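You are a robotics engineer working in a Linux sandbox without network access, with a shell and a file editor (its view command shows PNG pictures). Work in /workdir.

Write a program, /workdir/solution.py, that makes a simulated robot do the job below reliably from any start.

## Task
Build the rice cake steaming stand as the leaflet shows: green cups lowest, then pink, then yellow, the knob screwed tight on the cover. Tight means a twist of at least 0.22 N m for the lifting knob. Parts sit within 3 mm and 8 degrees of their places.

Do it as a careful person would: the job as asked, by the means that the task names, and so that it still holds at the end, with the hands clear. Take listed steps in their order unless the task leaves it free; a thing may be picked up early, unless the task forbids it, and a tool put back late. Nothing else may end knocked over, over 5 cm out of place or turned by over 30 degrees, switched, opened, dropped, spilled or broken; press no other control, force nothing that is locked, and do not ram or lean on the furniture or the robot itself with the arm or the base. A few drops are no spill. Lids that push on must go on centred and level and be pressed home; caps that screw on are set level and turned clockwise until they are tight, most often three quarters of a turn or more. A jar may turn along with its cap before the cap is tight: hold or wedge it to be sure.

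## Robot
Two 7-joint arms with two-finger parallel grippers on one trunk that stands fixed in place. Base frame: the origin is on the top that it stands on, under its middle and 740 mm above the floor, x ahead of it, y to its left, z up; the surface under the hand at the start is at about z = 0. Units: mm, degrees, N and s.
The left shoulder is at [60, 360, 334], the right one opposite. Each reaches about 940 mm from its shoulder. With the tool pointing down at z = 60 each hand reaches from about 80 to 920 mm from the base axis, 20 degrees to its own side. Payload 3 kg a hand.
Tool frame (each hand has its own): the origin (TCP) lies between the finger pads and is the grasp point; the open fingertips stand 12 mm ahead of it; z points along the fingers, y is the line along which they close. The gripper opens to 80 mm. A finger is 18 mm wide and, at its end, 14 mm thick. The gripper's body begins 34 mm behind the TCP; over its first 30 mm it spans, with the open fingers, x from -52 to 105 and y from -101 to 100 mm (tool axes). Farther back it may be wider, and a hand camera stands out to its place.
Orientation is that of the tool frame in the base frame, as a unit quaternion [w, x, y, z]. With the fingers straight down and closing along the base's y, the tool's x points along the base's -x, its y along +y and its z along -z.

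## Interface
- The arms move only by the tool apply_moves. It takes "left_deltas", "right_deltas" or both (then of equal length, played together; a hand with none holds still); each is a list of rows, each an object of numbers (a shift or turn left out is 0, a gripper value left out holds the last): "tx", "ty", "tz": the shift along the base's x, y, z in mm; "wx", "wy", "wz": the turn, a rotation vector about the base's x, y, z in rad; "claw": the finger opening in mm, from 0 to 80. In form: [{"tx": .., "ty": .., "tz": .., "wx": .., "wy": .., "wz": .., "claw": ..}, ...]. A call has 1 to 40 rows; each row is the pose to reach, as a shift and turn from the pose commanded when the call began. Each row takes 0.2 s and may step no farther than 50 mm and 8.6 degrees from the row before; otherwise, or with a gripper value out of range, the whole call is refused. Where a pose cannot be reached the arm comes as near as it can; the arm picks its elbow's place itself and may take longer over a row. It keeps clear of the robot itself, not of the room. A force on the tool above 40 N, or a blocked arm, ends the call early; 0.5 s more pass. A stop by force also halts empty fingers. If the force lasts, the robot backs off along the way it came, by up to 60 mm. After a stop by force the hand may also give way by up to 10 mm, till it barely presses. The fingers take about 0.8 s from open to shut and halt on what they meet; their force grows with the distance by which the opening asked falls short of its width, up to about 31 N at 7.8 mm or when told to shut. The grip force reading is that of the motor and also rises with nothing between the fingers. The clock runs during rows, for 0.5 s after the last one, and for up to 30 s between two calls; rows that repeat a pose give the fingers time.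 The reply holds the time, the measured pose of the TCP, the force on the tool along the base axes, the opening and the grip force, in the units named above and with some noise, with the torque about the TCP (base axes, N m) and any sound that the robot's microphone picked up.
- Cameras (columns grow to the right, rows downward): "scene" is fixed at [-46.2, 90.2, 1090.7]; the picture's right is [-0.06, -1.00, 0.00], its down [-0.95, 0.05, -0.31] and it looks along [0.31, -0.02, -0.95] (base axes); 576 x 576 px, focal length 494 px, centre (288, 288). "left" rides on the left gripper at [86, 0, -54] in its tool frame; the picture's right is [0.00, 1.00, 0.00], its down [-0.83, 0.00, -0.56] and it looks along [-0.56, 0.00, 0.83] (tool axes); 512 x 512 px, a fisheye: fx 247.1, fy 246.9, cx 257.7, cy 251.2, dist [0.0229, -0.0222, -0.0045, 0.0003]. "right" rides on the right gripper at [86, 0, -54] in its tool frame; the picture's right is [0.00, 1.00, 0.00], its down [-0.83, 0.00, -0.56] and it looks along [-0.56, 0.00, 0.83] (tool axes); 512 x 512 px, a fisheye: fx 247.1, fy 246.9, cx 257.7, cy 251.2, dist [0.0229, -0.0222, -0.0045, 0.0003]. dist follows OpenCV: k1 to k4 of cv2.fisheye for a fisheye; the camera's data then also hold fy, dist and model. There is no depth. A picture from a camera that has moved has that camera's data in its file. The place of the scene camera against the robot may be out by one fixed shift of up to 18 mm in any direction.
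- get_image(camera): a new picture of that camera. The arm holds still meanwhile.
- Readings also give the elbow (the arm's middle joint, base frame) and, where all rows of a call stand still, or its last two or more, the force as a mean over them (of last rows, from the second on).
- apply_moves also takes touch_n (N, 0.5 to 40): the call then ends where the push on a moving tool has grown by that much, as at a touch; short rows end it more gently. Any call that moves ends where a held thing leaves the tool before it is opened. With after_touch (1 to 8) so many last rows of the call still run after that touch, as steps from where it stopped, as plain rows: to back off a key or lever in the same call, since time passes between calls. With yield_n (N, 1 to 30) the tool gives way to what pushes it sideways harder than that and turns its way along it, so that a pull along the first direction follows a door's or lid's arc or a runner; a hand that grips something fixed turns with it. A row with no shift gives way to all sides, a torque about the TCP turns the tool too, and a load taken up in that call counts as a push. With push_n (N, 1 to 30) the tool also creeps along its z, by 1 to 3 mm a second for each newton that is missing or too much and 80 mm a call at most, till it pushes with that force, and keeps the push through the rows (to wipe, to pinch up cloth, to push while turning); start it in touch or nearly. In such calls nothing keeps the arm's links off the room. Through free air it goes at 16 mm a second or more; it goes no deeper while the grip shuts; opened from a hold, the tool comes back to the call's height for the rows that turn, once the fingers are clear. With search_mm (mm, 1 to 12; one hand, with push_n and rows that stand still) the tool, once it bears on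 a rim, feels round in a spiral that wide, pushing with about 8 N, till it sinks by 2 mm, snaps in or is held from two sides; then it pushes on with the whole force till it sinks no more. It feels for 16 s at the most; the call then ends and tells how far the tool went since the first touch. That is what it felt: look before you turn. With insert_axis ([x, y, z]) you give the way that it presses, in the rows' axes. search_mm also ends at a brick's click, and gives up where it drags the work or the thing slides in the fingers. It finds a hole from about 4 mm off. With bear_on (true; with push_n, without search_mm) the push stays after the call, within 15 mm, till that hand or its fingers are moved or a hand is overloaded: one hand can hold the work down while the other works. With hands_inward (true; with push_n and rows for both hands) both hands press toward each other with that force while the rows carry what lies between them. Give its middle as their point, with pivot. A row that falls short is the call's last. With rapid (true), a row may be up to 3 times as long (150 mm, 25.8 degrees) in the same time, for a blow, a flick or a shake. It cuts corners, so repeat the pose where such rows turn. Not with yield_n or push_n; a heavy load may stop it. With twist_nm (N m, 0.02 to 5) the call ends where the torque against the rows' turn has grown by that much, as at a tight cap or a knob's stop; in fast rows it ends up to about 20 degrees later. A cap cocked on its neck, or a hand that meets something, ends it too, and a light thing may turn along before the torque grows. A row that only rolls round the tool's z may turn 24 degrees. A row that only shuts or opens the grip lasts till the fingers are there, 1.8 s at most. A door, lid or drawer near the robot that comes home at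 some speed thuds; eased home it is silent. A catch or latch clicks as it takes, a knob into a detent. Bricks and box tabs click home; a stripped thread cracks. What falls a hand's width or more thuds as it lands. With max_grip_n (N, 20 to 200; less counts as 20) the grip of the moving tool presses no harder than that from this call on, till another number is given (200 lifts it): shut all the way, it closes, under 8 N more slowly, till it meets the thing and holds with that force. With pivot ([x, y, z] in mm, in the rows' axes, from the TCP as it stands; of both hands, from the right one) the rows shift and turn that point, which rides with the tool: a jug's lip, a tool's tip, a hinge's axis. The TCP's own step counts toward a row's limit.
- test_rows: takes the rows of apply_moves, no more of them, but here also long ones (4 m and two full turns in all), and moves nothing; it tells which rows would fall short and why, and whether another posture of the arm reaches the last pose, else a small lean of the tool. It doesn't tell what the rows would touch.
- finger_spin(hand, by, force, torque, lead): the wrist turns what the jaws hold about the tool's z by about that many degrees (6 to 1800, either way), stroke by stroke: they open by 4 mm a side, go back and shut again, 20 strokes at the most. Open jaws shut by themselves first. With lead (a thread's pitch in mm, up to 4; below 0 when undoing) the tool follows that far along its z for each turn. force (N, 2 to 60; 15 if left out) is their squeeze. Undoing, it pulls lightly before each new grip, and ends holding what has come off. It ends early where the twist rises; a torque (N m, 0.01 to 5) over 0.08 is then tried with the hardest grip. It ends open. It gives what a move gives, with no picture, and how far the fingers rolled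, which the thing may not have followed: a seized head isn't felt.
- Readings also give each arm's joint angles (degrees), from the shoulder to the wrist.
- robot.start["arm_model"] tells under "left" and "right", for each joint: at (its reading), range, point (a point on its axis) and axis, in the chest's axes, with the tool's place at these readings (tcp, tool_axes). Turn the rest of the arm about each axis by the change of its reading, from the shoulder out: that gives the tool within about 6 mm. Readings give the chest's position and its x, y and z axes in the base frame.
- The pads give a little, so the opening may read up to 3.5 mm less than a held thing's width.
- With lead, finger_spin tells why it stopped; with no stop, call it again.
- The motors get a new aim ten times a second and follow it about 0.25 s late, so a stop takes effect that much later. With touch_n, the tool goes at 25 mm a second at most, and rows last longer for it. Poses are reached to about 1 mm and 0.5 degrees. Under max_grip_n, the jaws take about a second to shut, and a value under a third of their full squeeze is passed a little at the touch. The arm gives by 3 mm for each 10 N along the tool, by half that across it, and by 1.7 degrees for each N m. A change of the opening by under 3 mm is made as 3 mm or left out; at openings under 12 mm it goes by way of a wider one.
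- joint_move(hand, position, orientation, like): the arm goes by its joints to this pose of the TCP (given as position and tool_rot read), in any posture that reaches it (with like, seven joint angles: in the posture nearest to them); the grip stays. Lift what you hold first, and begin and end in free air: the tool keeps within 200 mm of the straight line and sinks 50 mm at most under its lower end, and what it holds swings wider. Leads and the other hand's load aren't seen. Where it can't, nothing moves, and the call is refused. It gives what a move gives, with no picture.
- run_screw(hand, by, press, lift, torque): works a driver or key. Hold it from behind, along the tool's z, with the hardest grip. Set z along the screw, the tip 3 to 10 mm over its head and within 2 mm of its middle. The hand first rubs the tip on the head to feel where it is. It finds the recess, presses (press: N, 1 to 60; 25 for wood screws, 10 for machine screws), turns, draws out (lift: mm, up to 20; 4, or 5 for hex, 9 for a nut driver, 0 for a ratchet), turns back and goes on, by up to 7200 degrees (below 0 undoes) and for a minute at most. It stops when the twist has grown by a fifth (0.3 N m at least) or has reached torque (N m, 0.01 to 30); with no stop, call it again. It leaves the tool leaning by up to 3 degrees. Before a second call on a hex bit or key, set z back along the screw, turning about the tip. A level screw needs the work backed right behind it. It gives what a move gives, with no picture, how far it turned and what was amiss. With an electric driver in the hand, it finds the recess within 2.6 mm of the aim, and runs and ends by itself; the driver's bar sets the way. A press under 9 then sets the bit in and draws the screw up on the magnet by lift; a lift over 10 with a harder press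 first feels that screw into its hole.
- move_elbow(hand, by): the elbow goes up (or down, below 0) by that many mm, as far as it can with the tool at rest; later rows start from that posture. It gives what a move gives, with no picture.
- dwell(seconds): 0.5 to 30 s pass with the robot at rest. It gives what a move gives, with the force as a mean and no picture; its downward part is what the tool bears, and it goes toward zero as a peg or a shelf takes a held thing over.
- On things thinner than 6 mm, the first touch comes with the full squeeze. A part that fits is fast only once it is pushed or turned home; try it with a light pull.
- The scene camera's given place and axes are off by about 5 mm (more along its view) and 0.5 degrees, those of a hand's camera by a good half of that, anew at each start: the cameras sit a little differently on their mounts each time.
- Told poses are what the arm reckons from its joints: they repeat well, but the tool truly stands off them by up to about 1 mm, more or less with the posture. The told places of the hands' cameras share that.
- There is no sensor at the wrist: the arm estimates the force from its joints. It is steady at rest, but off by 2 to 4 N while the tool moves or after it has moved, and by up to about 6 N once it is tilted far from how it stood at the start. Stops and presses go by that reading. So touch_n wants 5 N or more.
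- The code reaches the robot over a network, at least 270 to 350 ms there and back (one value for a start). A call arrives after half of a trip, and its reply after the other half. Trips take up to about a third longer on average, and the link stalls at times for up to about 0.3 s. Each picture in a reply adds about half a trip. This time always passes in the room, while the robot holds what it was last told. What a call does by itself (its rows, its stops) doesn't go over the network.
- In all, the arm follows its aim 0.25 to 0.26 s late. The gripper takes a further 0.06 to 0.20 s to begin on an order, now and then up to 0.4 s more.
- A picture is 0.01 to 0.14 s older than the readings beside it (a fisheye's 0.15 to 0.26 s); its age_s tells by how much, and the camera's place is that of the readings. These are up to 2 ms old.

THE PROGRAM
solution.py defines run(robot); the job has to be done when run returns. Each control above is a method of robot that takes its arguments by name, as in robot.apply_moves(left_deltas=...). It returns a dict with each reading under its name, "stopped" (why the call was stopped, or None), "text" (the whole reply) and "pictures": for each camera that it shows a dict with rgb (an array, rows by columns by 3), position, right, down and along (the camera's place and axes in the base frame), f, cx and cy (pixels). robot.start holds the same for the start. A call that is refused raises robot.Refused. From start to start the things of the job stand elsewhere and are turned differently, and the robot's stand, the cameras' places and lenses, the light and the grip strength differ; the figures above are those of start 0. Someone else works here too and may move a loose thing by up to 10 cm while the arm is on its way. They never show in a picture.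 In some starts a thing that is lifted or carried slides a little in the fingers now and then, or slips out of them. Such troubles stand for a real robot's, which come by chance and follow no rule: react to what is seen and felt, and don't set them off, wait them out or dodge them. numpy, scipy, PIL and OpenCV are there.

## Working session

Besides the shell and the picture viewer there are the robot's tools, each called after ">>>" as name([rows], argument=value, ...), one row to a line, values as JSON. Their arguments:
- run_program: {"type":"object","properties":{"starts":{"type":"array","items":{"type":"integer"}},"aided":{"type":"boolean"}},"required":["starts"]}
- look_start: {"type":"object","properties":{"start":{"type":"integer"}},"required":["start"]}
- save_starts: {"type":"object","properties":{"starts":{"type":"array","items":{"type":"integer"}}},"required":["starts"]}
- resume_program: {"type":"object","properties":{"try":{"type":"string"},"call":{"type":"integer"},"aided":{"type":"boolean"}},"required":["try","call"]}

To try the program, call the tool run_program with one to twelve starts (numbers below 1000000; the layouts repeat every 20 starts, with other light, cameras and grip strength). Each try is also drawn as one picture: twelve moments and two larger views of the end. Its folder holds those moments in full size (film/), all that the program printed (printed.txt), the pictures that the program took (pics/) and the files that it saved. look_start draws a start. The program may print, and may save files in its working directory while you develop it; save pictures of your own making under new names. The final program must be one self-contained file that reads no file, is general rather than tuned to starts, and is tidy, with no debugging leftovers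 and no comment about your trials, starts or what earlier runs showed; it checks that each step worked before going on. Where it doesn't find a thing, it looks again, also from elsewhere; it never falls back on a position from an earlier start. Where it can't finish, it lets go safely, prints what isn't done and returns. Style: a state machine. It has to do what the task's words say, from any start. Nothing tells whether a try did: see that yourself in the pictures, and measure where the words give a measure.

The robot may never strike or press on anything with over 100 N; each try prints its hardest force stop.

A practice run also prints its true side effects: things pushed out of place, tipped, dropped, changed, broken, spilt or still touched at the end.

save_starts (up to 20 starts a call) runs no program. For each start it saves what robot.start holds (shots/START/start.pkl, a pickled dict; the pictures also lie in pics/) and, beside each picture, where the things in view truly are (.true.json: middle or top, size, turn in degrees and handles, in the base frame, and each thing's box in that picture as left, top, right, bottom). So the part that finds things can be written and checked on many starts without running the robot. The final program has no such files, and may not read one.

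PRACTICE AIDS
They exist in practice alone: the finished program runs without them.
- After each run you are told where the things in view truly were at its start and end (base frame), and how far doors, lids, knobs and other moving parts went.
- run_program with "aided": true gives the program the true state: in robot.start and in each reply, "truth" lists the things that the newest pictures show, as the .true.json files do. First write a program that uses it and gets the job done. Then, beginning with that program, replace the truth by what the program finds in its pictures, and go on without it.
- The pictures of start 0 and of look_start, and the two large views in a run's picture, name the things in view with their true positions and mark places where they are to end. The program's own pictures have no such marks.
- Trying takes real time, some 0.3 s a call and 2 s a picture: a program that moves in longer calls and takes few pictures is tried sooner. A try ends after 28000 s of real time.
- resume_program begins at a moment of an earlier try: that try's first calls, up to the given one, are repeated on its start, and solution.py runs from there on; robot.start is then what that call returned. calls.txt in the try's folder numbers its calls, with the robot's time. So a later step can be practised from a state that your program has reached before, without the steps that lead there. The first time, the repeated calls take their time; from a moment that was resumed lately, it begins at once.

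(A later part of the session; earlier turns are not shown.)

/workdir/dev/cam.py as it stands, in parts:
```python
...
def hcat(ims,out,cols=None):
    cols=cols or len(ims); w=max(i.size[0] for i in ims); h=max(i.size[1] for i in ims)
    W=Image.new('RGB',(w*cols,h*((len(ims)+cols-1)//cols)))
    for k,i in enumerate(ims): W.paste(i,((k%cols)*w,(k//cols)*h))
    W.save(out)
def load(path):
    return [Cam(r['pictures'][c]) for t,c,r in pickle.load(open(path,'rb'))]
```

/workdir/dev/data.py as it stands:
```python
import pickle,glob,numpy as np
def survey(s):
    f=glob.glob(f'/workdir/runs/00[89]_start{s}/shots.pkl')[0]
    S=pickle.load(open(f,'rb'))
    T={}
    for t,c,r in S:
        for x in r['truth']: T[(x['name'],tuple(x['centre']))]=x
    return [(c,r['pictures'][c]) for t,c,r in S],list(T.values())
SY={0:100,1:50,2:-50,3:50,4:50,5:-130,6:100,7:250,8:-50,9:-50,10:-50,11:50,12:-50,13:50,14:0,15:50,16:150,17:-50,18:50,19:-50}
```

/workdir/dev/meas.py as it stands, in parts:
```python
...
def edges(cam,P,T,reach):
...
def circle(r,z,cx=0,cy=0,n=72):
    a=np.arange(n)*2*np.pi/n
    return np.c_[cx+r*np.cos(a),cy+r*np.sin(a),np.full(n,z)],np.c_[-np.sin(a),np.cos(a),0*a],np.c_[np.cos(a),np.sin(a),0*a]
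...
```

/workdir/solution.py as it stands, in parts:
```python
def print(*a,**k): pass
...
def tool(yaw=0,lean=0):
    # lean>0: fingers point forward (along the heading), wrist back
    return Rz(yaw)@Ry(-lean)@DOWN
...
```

View /tmp/a.png

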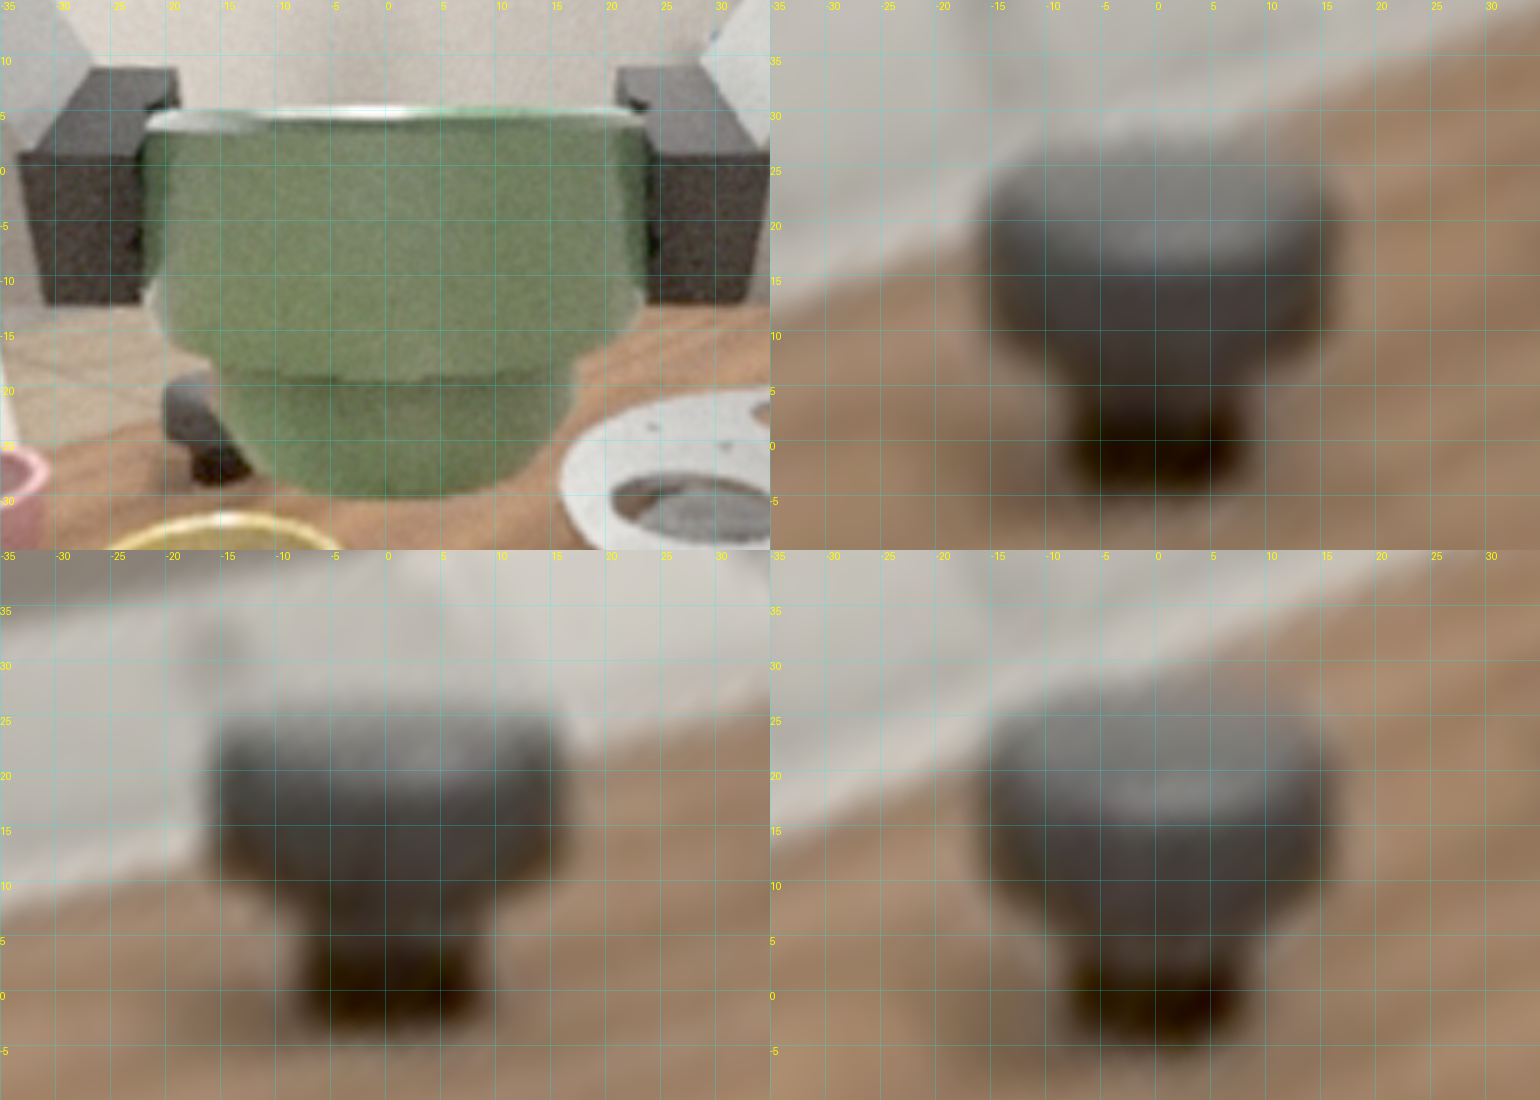

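```bash
mkdir -p /workdir/dev/src; cd /workdir/dev; cat > src/10_base.py <<'E'
"""Builds the rice cake steaming stand: three tiers of cups on a square rod, cover and knob.

Lengths are in mm, angles in degrees, forces in N; poses are in the robot's base frame.
"""
import itertools
from dataclasses import dataclass
from functools import cached_property

import cv2
import numpy as np
from scipy.spatial.transform import Rotation

# ---------------------------------------------------------------- the kit and the bench

COLOURS = ('green', 'pink', 'yellow')           # from the lowest tier up
PLATES = ('tier', 'cover')
SOLIDS = {                                      # cylinders along a part: radius, from, to
    'base': ((60.5, 0, 7), (13.4, 7, 22), (6, 22, 174.5), (3, 174.5, 183.5)),
    'tier': ((73.9, 0, 3), (10.9, 3, 44)),
    'cover': ((73.8, 0, 3), (10.9, 3, 22)),
    'cup': ((16, 0, 12), (22.2, 12, 30)),
    'knob': ((8.5, 0, 12), (16, 12, 28)),
}
HEIGHT = {kind: solids[-1][2] for kind, solids in SOLIDS.items()}
WIDTH = {kind: max(solid[0] for solid in solids) for kind, solids in SOLIDS.items()}
COLLAR, PLATE, CUP_FOOT = 22, 3, 12
ROD_HALF, BORE_HALF, SEAT_RADIUS = 5.0, 5.45, 17.2
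SEATS = np.array([[x, y, 0] for x, y in ((1, 1), (-1, 1), (-1, -1), (1, -1))]) * 48 / np.sqrt(2)
BOARD_TOP, BOARD_HALF = 14.0, np.array([161.0, 413.0])
UP = np.array([0.0, 0.0, 1.0])


# ---------------------------------------------------------------- geometry

def norm(v):
    return np.sqrt((v * v).sum(-1))


def unit(v):
    return v / (norm(v)[..., None] + 1e-12)


def turn(vector):
    """The rotation by a rotation vector in degrees."""
    return cv2.Rodrigues(np.radians(np.asarray(vector, float)))[0]


def turn_of(R):
    """The rotation vector of a rotation, in degrees."""
    return Rotation.from_matrix(R).as_rotvec(degrees=True)


def about_z(angle):
    c, s = np.cos(np.radians(angle)), np.sin(np.radians(angle))
    o = np.zeros_like(c)
    return np.stack([c, -s, o, s, c, o, o, o, o + 1], -1).reshape(np.shape(c) + (3, 3))


def about_y(angle):
    c, s = np.cos(np.radians(angle)), np.sin(np.radians(angle))
    o = np.zeros_like(c)
    return np.stack([c, o, s, o, o + 1, o, -s, o, c], -1).reshape(np.shape(c) + (3, 3))


def swing(a, b):
    """The shortest rotation that takes the direction a to b."""
    axis = np.cross(a, b)
    return turn(unit(axis) * np.degrees(np.arctan2(norm(axis), a @ b)))


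def bearing(v):
    return np.degrees(np.arctan2(v[1], v[0]))


def wrap(angle, period=360):
    return (angle + period / 2) % period - period / 2


def spokes(count):
    """Level unit vectors, evenly spread."""
    a = (np.arange(count) + 0.5) * 2 * np.pi / count
    return np.c_[np.cos(a), np.sin(a), 0 * a]


@dataclass(eq=False)
class Pose:
    p: np.ndarray
    R: np.ndarray

    def __matmul__(self, other):
        return Pose(self.p + self.R @ other.p, self.R @ other.R)

    def __add__(self, shift):
        return Pose(self.p + shift, self.R)

    def inverse(self):
        return Pose(-self.p @ self.R, self.R.T)

    def place(self, points):
        return self.p + points @ self.R.T

    def local(self, points):
        return (points - self.p) @ self.R

    @property
    def axis(self):
        return self.R[:, 2]

    @property
    def tilt(self):
        return np.degrees(np.arccos(np.clip(self.R[2, 2], -1, 1)))

    @property
    def yaw(self):
        return bearing((swing(self.axis, UP) @ self.R)[:, 0])


def level(x, y, z, yaw=0.0):
    return Pose(np.array([x, y, z], float), about_z(yaw))


@dataclass(eq=False)
class Part:
    """A piece of the kit; its pose has the origin under its middle and z along its axis."""
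    kind: str
    pose: Pose
    colour: str = ''

    @property
    def name(self):
        return f'{self.colour} {self.kind}'.strip()

    @property
    def middle(self):
        return self.pose.p + self.pose.axis * HEIGHT[self.kind] / 2

    def skin(self, spacing):
        """Points on the part's surface, in its own axes."""
        rings = []
        for radius, low, high in SOLIDS[self.kind]:
            radii = np.arange(radius, 0, -1.5 * spacing) if radius > 20 else [radius]
            heights = np.linspace(low, high, 2 + int((high - low) / spacing))
            for r, z in {*((radius, z) for z in heights), *((r, high) for r in radii)}:
                rings.append(r * spokes(max(6, int(6.3 * r / spacing))) + z * UP)
        return np.concatenate(rings)

    def underside(self):
        """The height of its lowest point."""
        slope = np.sin(np.radians(self.pose.tilt))
        return min(self.pose.p[2] + z * self.pose.axis[2] - radius * slope
                   for radius, *ends in SOLIDS[self.kind] for z in ends)

    def hides(self, points, eye, margin=0.0):
        """Tells for each point whether the part lies between it and the eye."""
        start = self.pose.local(points)
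        way = self.pose.local(eye) - start
        rise = np.where(np.abs(way[:, 2]) < 1e-6, 1e-6, way[:, 2])
        nearest = -(start[:, :2] * way[:, :2]).sum(1) / ((way[:, :2] ** 2).sum(1) + 1e-9)
        hidden = np.zeros(len(points), bool)
        for radius, low, high in SOLIDS[self.kind]:
            a, b = (low - margin - start[:, 2]) / rise, (high + margin - start[:, 2]) / rise
            a, b = np.maximum(np.minimum(a, b), 0), np.minimum(np.maximum(a, b), 1)
            at = start[:, :2] + np.clip(nearest, a, b)[:, None] * way[:, :2]
            hidden |= (a < b) & (norm(at) < radius + margin)
        return hidden


E
cat > src/20_arm.py <<'E'
# ---------------------------------------------------------------- the arms

SIDE = {'left': 1, 'right': -1}
SHOULDER = {hand: np.array([60.0, 360.0 * side, 334.0]) for hand, side in SIDE.items()}
MIRROR = {'left': np.array([-1, 1, -1, 1, -1, 1, -1.0]), 'right': np.ones(7)}
LIMITS = np.array([[-164, 164], [-99, 99], [-164, 164], [6, 174], [-164, 164], [-33, 179],
                   [-209, 119.0]])
CAMERA_AT = np.array([86, 0, -54.0])            # in the tool's axes
CAMERA_LOOKS = unit(np.array([-0.56, 0, 0.83]))
BODY = np.array([                               # boxes in the tool's axes: two opposite corners
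    [[-19, -102, -62], [19, 102, -34]], [[-31, -103, -126], [31, 103, -62]],
    [[-53, -22, -86], [-25, 22, -43]], [[76, -14, -78], [104, 14, -46]],
    [[25, -10, -102], [85, 10, -64]]], float)
FINGER = np.array([[[-9, 0, -4], [9, 16, 12]], [[-10, 0, -16], [10, 21, -4]],
                   [[-10.5, 0, -34], [10.5, 26.5, -16]]], float)
CORNERS = np.array(list(itertools.product((0, 1), repeat=3)))


def tool_axes(heading, lean=0.0):
    """Fingers down, then leant forward along the heading, which lowers the camera."""
    return about_z(heading) @ about_y(-lean) @ np.diag([-1.0, 1, -1])


def finger_boxes(gap):
    one = FINGER + [0, gap / 2, 0]
    return np.concatenate([one, np.sort(one * [1, -1, 1], axis=1)])


def corners(boxes):
    return boxes[:, CORNERS, [0, 1, 2]]


def forward(hand, joints):
    """The tool's position and axes, the elbow and the wrist for rows of joint angles."""
    q = np.moveaxis(np.asarray(joints, float) * MIRROR[hand], -1, 0)
    R = about_z(q[0]) @ about_y(q[1]) @ about_z(q[2])
    elbow = SHOULDER[hand] + R @ [82.5, 0, 316]
    R = R @ about_y(q[3])
    wrist = elbow + R @ [-82.5, 0, 384]
    R = R @ about_z(q[4]) @ about_y(q[5])
    return wrist + R @ [-88, 0, 207], R @ about_z(q[6]), elbow, wrist


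def inverse(hand, pose):
    """All postures that reach a pose, over a grid of angles of the last joint."""
    q7 = np.arange(LIMITS[6, 0] + 1, LIMITS[6, 1], 2.0) * MIRROR[hand][6]
    R6 = pose.R @ about_z(-q7)
    reach = np.einsum('nji,nj->ni', R6, SHOULDER[hand] - pose.p + R6 @ [-88, 0, 207])
    upper, lower = np.hypot(82.5, 316), np.hypot(82.5, 384)
    with np.errstate(invalid='ignore'):
        q4 = np.degrees(np.arccos((norm(reach) ** 2 - upper ** 2 - lower ** 2) / (2 * upper * lower))
                        + np.arctan2(82.5, 316) + np.arctan2(82.5, 384))
        back = about_y(-q4) @ [-82.5, 0, -316] + [82.5, 0, -384]
        spread = np.arccos(back[:, 2] / np.hypot(reach[:, 0], reach[:, 2]))
    found = []
    for wrist_way, shoulder_way in itertools.product((1, -1), repeat=2):
        q6 = np.degrees(np.arctan2(-reach[:, 0], reach[:, 2]) + wrist_way * spread)
        q5 = bearing(back.T) - bearing(np.einsum('nij,nj->in', about_y(q6), reach))
        R3 = R6 @ about_y(-q6) @ about_z(-q5) @ about_y(-q4)
        q1 = bearing(shoulder_way * R3[:, :, 2].T)
        q2 = shoulder_way * np.degrees(np.arccos(np.clip(R3[:, 2, 2], -1, 1)))
        q3 = bearing(shoulder_way * (R3[:, 2] * [-1, 1, 1]).T)
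        found.append(np.c_[wrap(np.c_[q1, q2, q3, q4, q5, q6]), q7] * MIRROR[hand])
    found = np.concatenate(found)
    return found[slack(found) > 0]


def slack(joints):
    """How far the nearest joint is from its limit."""
    return np.minimum(joints - LIMITS[:, 0], LIMITS[:, 1] - joints).min(-1)


E
cat > src/40_vision.py <<'E'
# ---------------------------------------------------------------- pictures

WOOD = np.array([0.32, -0.34])                  # the board's log red/green and blue/green
CUP_HEM, CUP_TOE, CUP_LINING, KNOB_ROUND = 1.5, 4.0, 19.0, 2.5


class Camera:
    """What has been learnt about a hand's camera: its seat on the mount and its colour cast."""

    def __init__(self):
        self.mount = Pose(np.zeros(3), np.eye(3))
        self.wood = WOOD
        self.brightness = 100.0

    def balance(self, view):
        """Takes the board's wood as the colour reference."""
        sample = view.smooth[60:260, 100:410].reshape(-1, 3)
        chroma = np.log(sample[:, [0, 2]] / sample[:, [1]])
        for radius in (0.13, 0.11, 0.09, 0.08, 0.08):
            near = norm(chroma - self.wood) < radius
            if near.any():
                self.wood = np.median(chroma[near], axis=0)
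                self.brightness = np.median(sample[near, 1])


class View:
    """A fisheye picture from a hand, with the tool's pose and opening at the time."""

    def __init__(self, picture, camera, tool, gap):
        u, _, v = np.linalg.svd(np.array([picture[k] for k in ('right', 'down', 'along')]).T)
        self.told = Pose(np.array(picture['position'], float), u @ v)
        self.focal = np.array([picture['f'], picture['fy']])
        self.centre = np.array([picture['cx'], picture['cy']]) - 0.5
        self.warp = np.r_[picture['dist'][::-1], 1]
        self.rgb = picture['rgb'].astype(np.float32)
        self.camera, self.tool, self.gap = camera, tool, gap
        self.tints = {}

    @property
    def pose(self):
        return self.told @ self.camera.mount

    def project(self, points):
        v = self.pose.local(points)
        off = norm(v[..., :2]) + 1e-9
        angle = np.arctan2(off, v[..., 2])
        scale = angle * np.polyval(self.warp, np.minimum(angle, 1.3) ** 2) / off
        return v[..., :2] * scale[..., None] * self.focal + self.centre

    def rays(self, pixels):
        v = (pixels - self.centre) / self.focal
        angle = off = norm(v) + 1e-9
        for _ in range(4):
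            angle = off / np.polyval(self.warp, np.minimum(angle, 1.3) ** 2)
        local = np.concatenate([v * (np.sin(angle) / off)[..., None], np.cos(angle)[..., None]], -1)
        return local @ self.pose.R.T

    @cached_property
    def smooth(self):
        return cv2.GaussianBlur(self.rgb, (0, 0), 0.7) + 4

    @cached_property
    def contrast(self):
        """Brightness and two colour differences, in which edges are looked for."""
        mix = np.array([[0.58, 0.58, 0.58], [1.8, -1.8, 0], [0.7, 0.7, -1.4]], np.float32)
        return cv2.transform(np.sqrt(self.rgb * self.camera.brightness / 100 + 8), mix) * 20

    @cached_property
    def open(self):
        """Where the picture shows the room, not the lens's rim or the gripper."""
        rows, columns = np.indices(self.rgb.shape[:2])
        mask = (np.hypot(columns - self.centre[0], rows - self.centre[1]) < 258).astype(np.uint8)
        mask[:2] = mask[-2:] = mask[:, :2] = mask[:, -2:] = 0
        edge = np.linspace([19, -103, -33], [19, 103, -33], 15)
        body = np.r_[self.project(self.tool.place(edge)), [[512, 512], [0, 512]]]
        cv2.fillPoly(mask, [body.round().astype(np.int32)], 0)
        for box in corners(finger_boxes(self.gap)):
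            self.paint(mask, self.tool.place(box), 0, 2)
        return mask

    def paint(self, mask, points, value, grow=0):
        hull = cv2.convexHull(self.project(points).round().astype(np.int32))
        cv2.fillConvexPoly(mask, hull, value)
        if grow:
            cv2.polylines(mask, [hull], True, value, 2 * grow)

    def cover(self, mask, part, value, grow=0):
        """Paints the part's silhouette into a mask."""
        for radius, low, high in SOLIDS[part.kind]:
            ring = radius * spokes(32)
            points = part.pose.place(np.r_[ring + low * UP, ring + high * UP])
            ahead = unit(self.pose.local(points))[:, 2] > 0.2
            if ahead.sum() > 2:
                self.paint(mask, points[ahead], value, grow)

    def tint(self, name):
        """How much each pixel looks like a material, from 0 to 1."""
        if not self.tints:
            red, green, blue = np.moveaxis(np.log(self.smooth), -1, 0)
            red, blue = red - green - self.camera.wood[0], blue - green - self.camera.wood[1]
            rosy, pale = (red + blue) * 0.707, (blue - red) * 0.707

            def ramp(value, low, high):
                return np.clip((value - low) / (high - low), 0, 1).astype(np.float32)

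            leafy = ramp(-rosy, 0.1, 0.28)
            steel = ramp(pale, 0.24, 0.36) * ramp(np.abs(rosy), 0.2, 0.12)
            shade = self.smooth[..., 1] / self.camera.brightness
            self.tints = {
                'pink': ramp(rosy, 0.03, 0.15), 'green': leafy * ramp(pale, 0.03, 0.12),
                'yellow': leafy * ramp(pale, 0.12, 0.03), 'steel': steel,
                'black': np.maximum(steel, ramp(shade, 0.5, 0.3) * ramp(np.abs(rosy), 0.35, 0.25)),
                'wood': ramp(pale, 0.15, 0.07) * ramp(np.abs(rosy + 0.01), 0.15, 0.09)}
        return self.tints[name]


def read(image, pixels):
    """Samples an image at an array of pixel positions."""
    grid = pixels.astype(np.float32).reshape(len(pixels), -1, 2)
    values = cv2.remap(image, grid, None, cv2.INTER_LINEAR)
    return values.reshape(pixels.shape[:-1] + image.shape[2:])


def material(part):
    return part.colour or ('black' if part.kind == 'knob' else 'steel')


# ---------------------------------------------------------------- fitting parts to pictures

def outline(part, eye):
    """The edges of a part that an eye could see: points, tangents, outward directions, and
    whether the part's material ends there."""
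    eye = part.pose.local(eye)
    found = []

    def add(points, along, outward, ends):
        found.append(np.c_[points, np.broadcast_to(along, points.shape),
                           np.broadcast_to(outward, points.shape), np.full(len(points), ends)])

    def crease(radius, z, facing, count, ends=True, sign=1, centre=0):
        if facing * (eye[2] - z) > 0:
            out = spokes(count)
            add(centre + radius * out + z * UP, np.cross(UP, out), sign * out, ends)

    def rounded(radius, z, facing, fillet, count):
        out = spokes(count)
        core = (radius - fillet) * out + (z - facing * fillet) * UP
        normal = unit(np.cross(np.cross(UP, out), eye - core))
        normal *= np.sign(((out + facing * UP) * normal).sum(1))[:, None]
        on = ((normal * out).sum(1) > 0) & (normal[:, 2] * facing > 0)
        add((core + fillet * normal)[on], np.cross(UP, out)[on], normal[on], True)

    def flanks(radius, low, high, count, ends=True):
        if norm(eye[:2]) > 1.2 * radius:
            for side in (1, -1):
                out = about_z(bearing(eye) + side * np.degrees(np.arccos(radius / norm(eye[:2]))))[:, 0]
                add(np.linspace(radius * out + low * UP, radius * out + high * UP, count), UP, out, ends)

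    def square(half, z, facing):
        if facing * (eye[2] - z) > 0:
            for out in spokes(4) @ about_z(45):
                along = np.cross(UP, out)
                add(half * (out + np.linspace(-0.6, 0.6, 5)[:, None] * along) + z * UP, along, out, False)

    (inner, _, step), (outer, _, top) = SOLIDS[part.kind][:2]
    if part.kind == 'cup':
        rounded(outer, top, 1, 0.5, 48)
        rounded(outer, step, -1, CUP_HEM, 48)
        rounded(inner, 0, -1, CUP_TOE, 36)
        flanks(outer, step + 2, top - 1, 6)
        flanks(inner, CUP_TOE + 1, step - 1, 3)
        if eye[2] - top > 0.25 * norm(eye[:2]):
            crease(CUP_LINING, top, 1, 36, sign=-1)
    elif part.kind == 'knob':
        rounded(outer, top, 1, KNOB_ROUND, 40)
        rounded(outer, step, -1, KNOB_ROUND, 40)
        rounded(inner, 0, -1, 0.5, 24)
        flanks(outer, step + 3, top - 3, 4)
        flanks(inner, 1, step - 1, 4)
    elif part.kind == 'base':
        crease(inner, step, 1, 72)
        crease(outer, top, 1, 24, False)
        shoulder = SOLIDS['base'][2][2]
        posts = ROD_HALF * np.sqrt(2) * spokes(4)
        aside = wrap(bearing((posts - eye).T) - bearing(-eye))
        for post in posts[[aside.argmin(), aside.argmax()]]:
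            add(np.linspace(post + (top + 6) * UP, post + (shoulder - 6) * UP, 28), UP, unit(post), False)
        flanks(3, shoulder + 1, HEIGHT['base'] - 1, 4, False)
        crease(3, HEIGHT['base'], 1, 8, False)
    else:
        for z, facing in ((PLATE, 1), (0, -1)):
            crease(inner, z, facing, 72)
            for seat in SEATS if part.kind == 'tier' else ():
                crease(SEAT_RADIUS, z, facing, 20, sign=-1, centre=seat)
        crease(outer, top, 1, 20, False)
        square(BORE_HALF, top, 1)
        square(BORE_HALF, 0, -1)
    rows = np.concatenate(found)
    R = part.pose.R.T
    return part.pose.place(rows[:, :3]), rows[:, 3:6] @ R, rows[:, 6:9] @ R, rows[:, 9] > 0


def trace(view, part, others=(), held=False):
    """The part's outline as far as the view shows it: points, tangents, pixels, outward
    normals in the picture and whether the material ends there."""
    eye = view.pose.p
    points, along, outward, ends = outline(part, eye)
    pixels, ahead, outside = view.project(np.stack([points, points + along / 4, points + outward / 4]))
    normals = unit((ahead - pixels)[:, ::-1] * [1, -1])
    normals *= np.sign(((outside - pixels) * normals).sum(1))[:, None]
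    seen = ~part.hides(points + unit(eye - points), eye, -0.6 if part.kind != 'base' else -1.2)
    if held:
        seen &= view.tool.local(points)[:, 2] > -30
    else:
        seen &= read(view.open, pixels) > 0
    for other in others:
        if other is not part and in_line(eye, other, part):
            seen &= ~other.hides(points + 4 * unit(eye - points), eye, 1.0)
    return points[seen], along[seen], pixels[seen], normals[seen], ends[seen]


def in_line(eye, a, b):
    """Whether two parts may overlap as the eye sees them."""
    ways = np.array([a.middle, b.middle]) - eye
    sizes = np.array([np.hypot(WIDTH[x.kind], HEIGHT[x.kind] / 2) for x in (a, b)])
    apart = np.arccos(np.clip(unit(ways).prod(0).sum(), -1, 1))
    return apart < np.arcsin(np.minimum(sizes / norm(ways), 1)).sum()


def find_edges(view, part, others, reach, held):
    """Looks for the picture's edge across each outline point: by the material where the
    reach is long, else by contrast. Gives the points and the planes of sight through the edges."""
    points, along, pixels, normals, ends = trace(view, part, others, held)
    if len(points) == 0:
        return points, points
    step = 0.5 if reach > 3 else 0.25
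    offsets = np.arange(-reach - 2, reach + 2.01, step)
    lines = pixels[:, None] + offsets[:, None] * normals[:, None]
    sideways = (normals[:, ::-1] * [1, -1])[:, None]
    image = view.tint(material(part)) if reach > 3 else view.contrast
    profile = sum(read(image, lines + k * sideways) for k in (-1, 0, 1)) / 3
    taps = np.arange(-2, 2.01, step)
    kernel = taps * np.exp(-0.5 * (taps / 0.7) ** 2)
    slope = cv2.filter2D(profile, -1, (kernel / (kernel @ taps))[None], borderType=cv2.BORDER_REPLICATE)
    strength, least = (-slope * ends[:, None], 0.08) if reach > 3 else (norm(slope), 4.0)
    before, here, after = strength[:, :-2], strength[:, 1:-1], strength[:, 2:]
    peaks = np.where((here >= before) & (here > after) & (here > least), here, 0)
    peaks = peaks * np.exp(-0.5 * (offsets[1:-1] / reach) ** 2) * (np.abs(offsets[1:-1]) <= reach)
    best = np.arange(len(points)), peaks.argmax(1)
    bend = np.minimum(before[best] - 2 * here[best] + after[best], -1e-6)
    shift = offsets[1:-1][best[1]] + step * (before[best] - after[best]) / (2 * bend)
    good = peaks[best] > 0
    sight = view.rays((pixels + shift[:, None] * normals)[good])
    return points[good], unit(np.cross(sight, along[good]))


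def fit(parts, views, others=(), spread=(10, 10, 10, 10, 10, 10), reaches=(8, 5, 2.5, 1.5, 1.5),
        held=False, camera=None):
    """Moves the parts till their outlines lie on the pictures' edges. Spread is how far they
    may be from where they were thought to be, in shift and turn, along the tool's axes for a
    held part. With a camera, its seat on the mount is found as well."""
    axes = views[0].tool.R if held else np.eye(3)
    size = 6 * len(parts) + 6
    stiffness = 1 / np.r_[np.tile(spread, len(parts)), [10, 10, 10, 1, 1, 1]] ** 2
    moved = np.zeros(size)
    for reach in reaches:
        rows, errors = [np.zeros((0, size))], [np.zeros(0)]
        for view, (index, part) in itertools.product(views, enumerate(parts)):
            points, planes = find_edges(view, part, others, reach, held)
            sight = points - view.pose.p
            planes = planes * (view.focal[0] / norm(sight))[:, None]
            row = np.zeros((len(points), size))
            lever = np.radians(np.cross(points - part.middle, planes))
            row[:, 6 * index:6 * index + 6] = np.c_[planes @ axes, lever @ axes]
            if camera:
                row[:, -6:] = -np.c_[planes @ view.pose.R, np.radians(np.cross(sight, planes)) @ view.pose.R]
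            rows.append(row)
            errors.append((planes * sight).sum(1))
        rows, errors = np.concatenate(rows), np.concatenate(errors)
        change, tolerance = np.zeros(size), max(0.35, reach / 5)
        for scale in (3, 2, 1, 1, 1):
            weight = 1 / (1 + ((errors + rows @ change) / (scale * tolerance)) ** 2) / (4 * tolerance) ** 2
            change = -np.linalg.solve((rows.T * weight) @ rows + np.diag(stiffness),
                                      (rows.T * weight) @ errors + stiffness * moved)
        moved += change
        for part, (shift, spin) in zip(parts, change.reshape(-1, 2, 3)):
            R = turn(axes @ spin) @ part.pose.R
            part.pose = Pose(part.middle + axes @ shift - R[:, 2] * HEIGHT[part.kind] / 2, R)
        if camera:
            camera.mount = camera.mount @ Pose(change[-6:-3], turn(change[-3:]))


def support(part, views, others=(), held=False):
    """The share of the part's visible outline at which its material does end, and the number
    of outline points that this rests on."""
    marks = []
    for view in views:
        points, _, pixels, normals, ends = trace(view, part, others, held)
        if ends.any():
            across = np.array([-2.2, -1.2, -0.6, 0.6, 1.4, 2.4])[:, None] * normals[ends, None]
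            values = read(view.tint(material(part)), pixels[ends, None] + across)
            marks.append(np.clip(1.8 * (values[:, :3].max(1) - values[:, 3:].min(1)), 0, 1))
    marks = np.concatenate(marks) if marks else np.zeros(0)
    return marks.sum() / max(len(marks), 1), len(marks)


E
cat > build.py <<'E'
import glob,sys
src=''.join(open(f).read() for f in sorted(glob.glob('/workdir/dev/src/*.py')))
open('/workdir/dev/sol.py','w').write(src.rstrip()+'\n')
extra=''.join(open(f).read() for f in sys.argv[2:])
if len(sys.argv)>1: open('/workdir/solution.py','w').write(src.rstrip()+'\n'+extra)
E
python3 build.py; cat > tv.py <<'E'
from sol import *
import pickle,json
from PIL import Image
from cam import hcat
from data import survey,SY
_u,_,_v=np.linalg.svd(np.array([[0,-.83,-.56],[1,0,0],[0,-.56,.83]])); RC=_u@_v
def mkview(pic,camera,gap=80):
    v=View(pic,camera,None,gap); R=v.told.R@RC.T; v.tool=Pose(v.told.p-R@CAMERA_AT,R); return v
def js(f):
    d=json.load(open(f+'.json')); d['rgb']=np.array(Image.open(f+'.png').convert('RGB')); return d
def shots(run): return [r['pictures'][c] for t,c,r in pickle.load(open(f'/workdir/runs/{run}/shots.pkl','rb'))]
def draw(view,parts,others=(),held=False,size=500,crop=True,tint=None,gamma=1):
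    U=[trace(view,p,others,held) for p in parts]
    u=np.concatenate([t[2] for t in U]+[np.zeros((0,2))]); e=np.concatenate([t[4] for t in U]+[np.zeros(0,bool)])
    if crop and len(u): lo=u.min(0)-10; sz=(u.max(0)-u.min(0)).max()+20
    else: lo=np.zeros(2); sz=512
    sc=size/sz
    src=(255*(view.rgb/255)**gamma).astype(np.uint8) if tint is None else np.repeat((view.tint(tint)*255).astype(np.uint8)[...,None],3,2)
    im=cv2.warpAffine(src,np.array([[sc,0,-lo[0]*sc],[0,sc,-lo[1]*sc]]),(size,size),flags=cv2.INTER_CUBIC)
    for a,b in zip(u,e): cv2.circle(im,tuple(np.round((a-lo)*sc).astype(int)),1,(255,0,255) if b else (0,120,255),-1)
    return Image.fromarray(im)
def desc(p): return f'{p.name} {np.round(p.pose.p,1)} tilt {p.pose.tilt:.1f} yaw {wrap(p.pose.yaw,90):.1f}'
E
python3 - <<'E'
from tv import *
import time
ims=[]
for s in (6,7,1,11):
    V,T=survey(s); cam=Camera(); v=mkview(V[3][1],cam); cam.balance(v); print(cam.wood,cam.brightness)
    a=np.stack([v.tint('pink')+v.tint('yellow'),v.tint('green')+v.tint('yellow'),v.tint('steel')],-1).clip(0,1)*(0.4+0.6*v.open[...,None])
    b=np.stack([v.tint('wood')*.6,v.tint('black'),v.tint('steel')],-1)
    ims+=[Image.fromarray(V[3][1]['rgb'][:420]),Image.fromarray((a[:420]*255).astype(np.uint8)),Image.fromarray((b[:420]*255).astype(np.uint8))]
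hcat(ims,'/tmp/a.png',3)
E
```

```text
[ 0.4323098  -0.37266445] 92.8372
[ 0.34547088 -0.38233176] 83.80226
[ 0.32414764 -0.34382543] 135.51532
[ 0.33899325 -0.37217903] 77.20747
```

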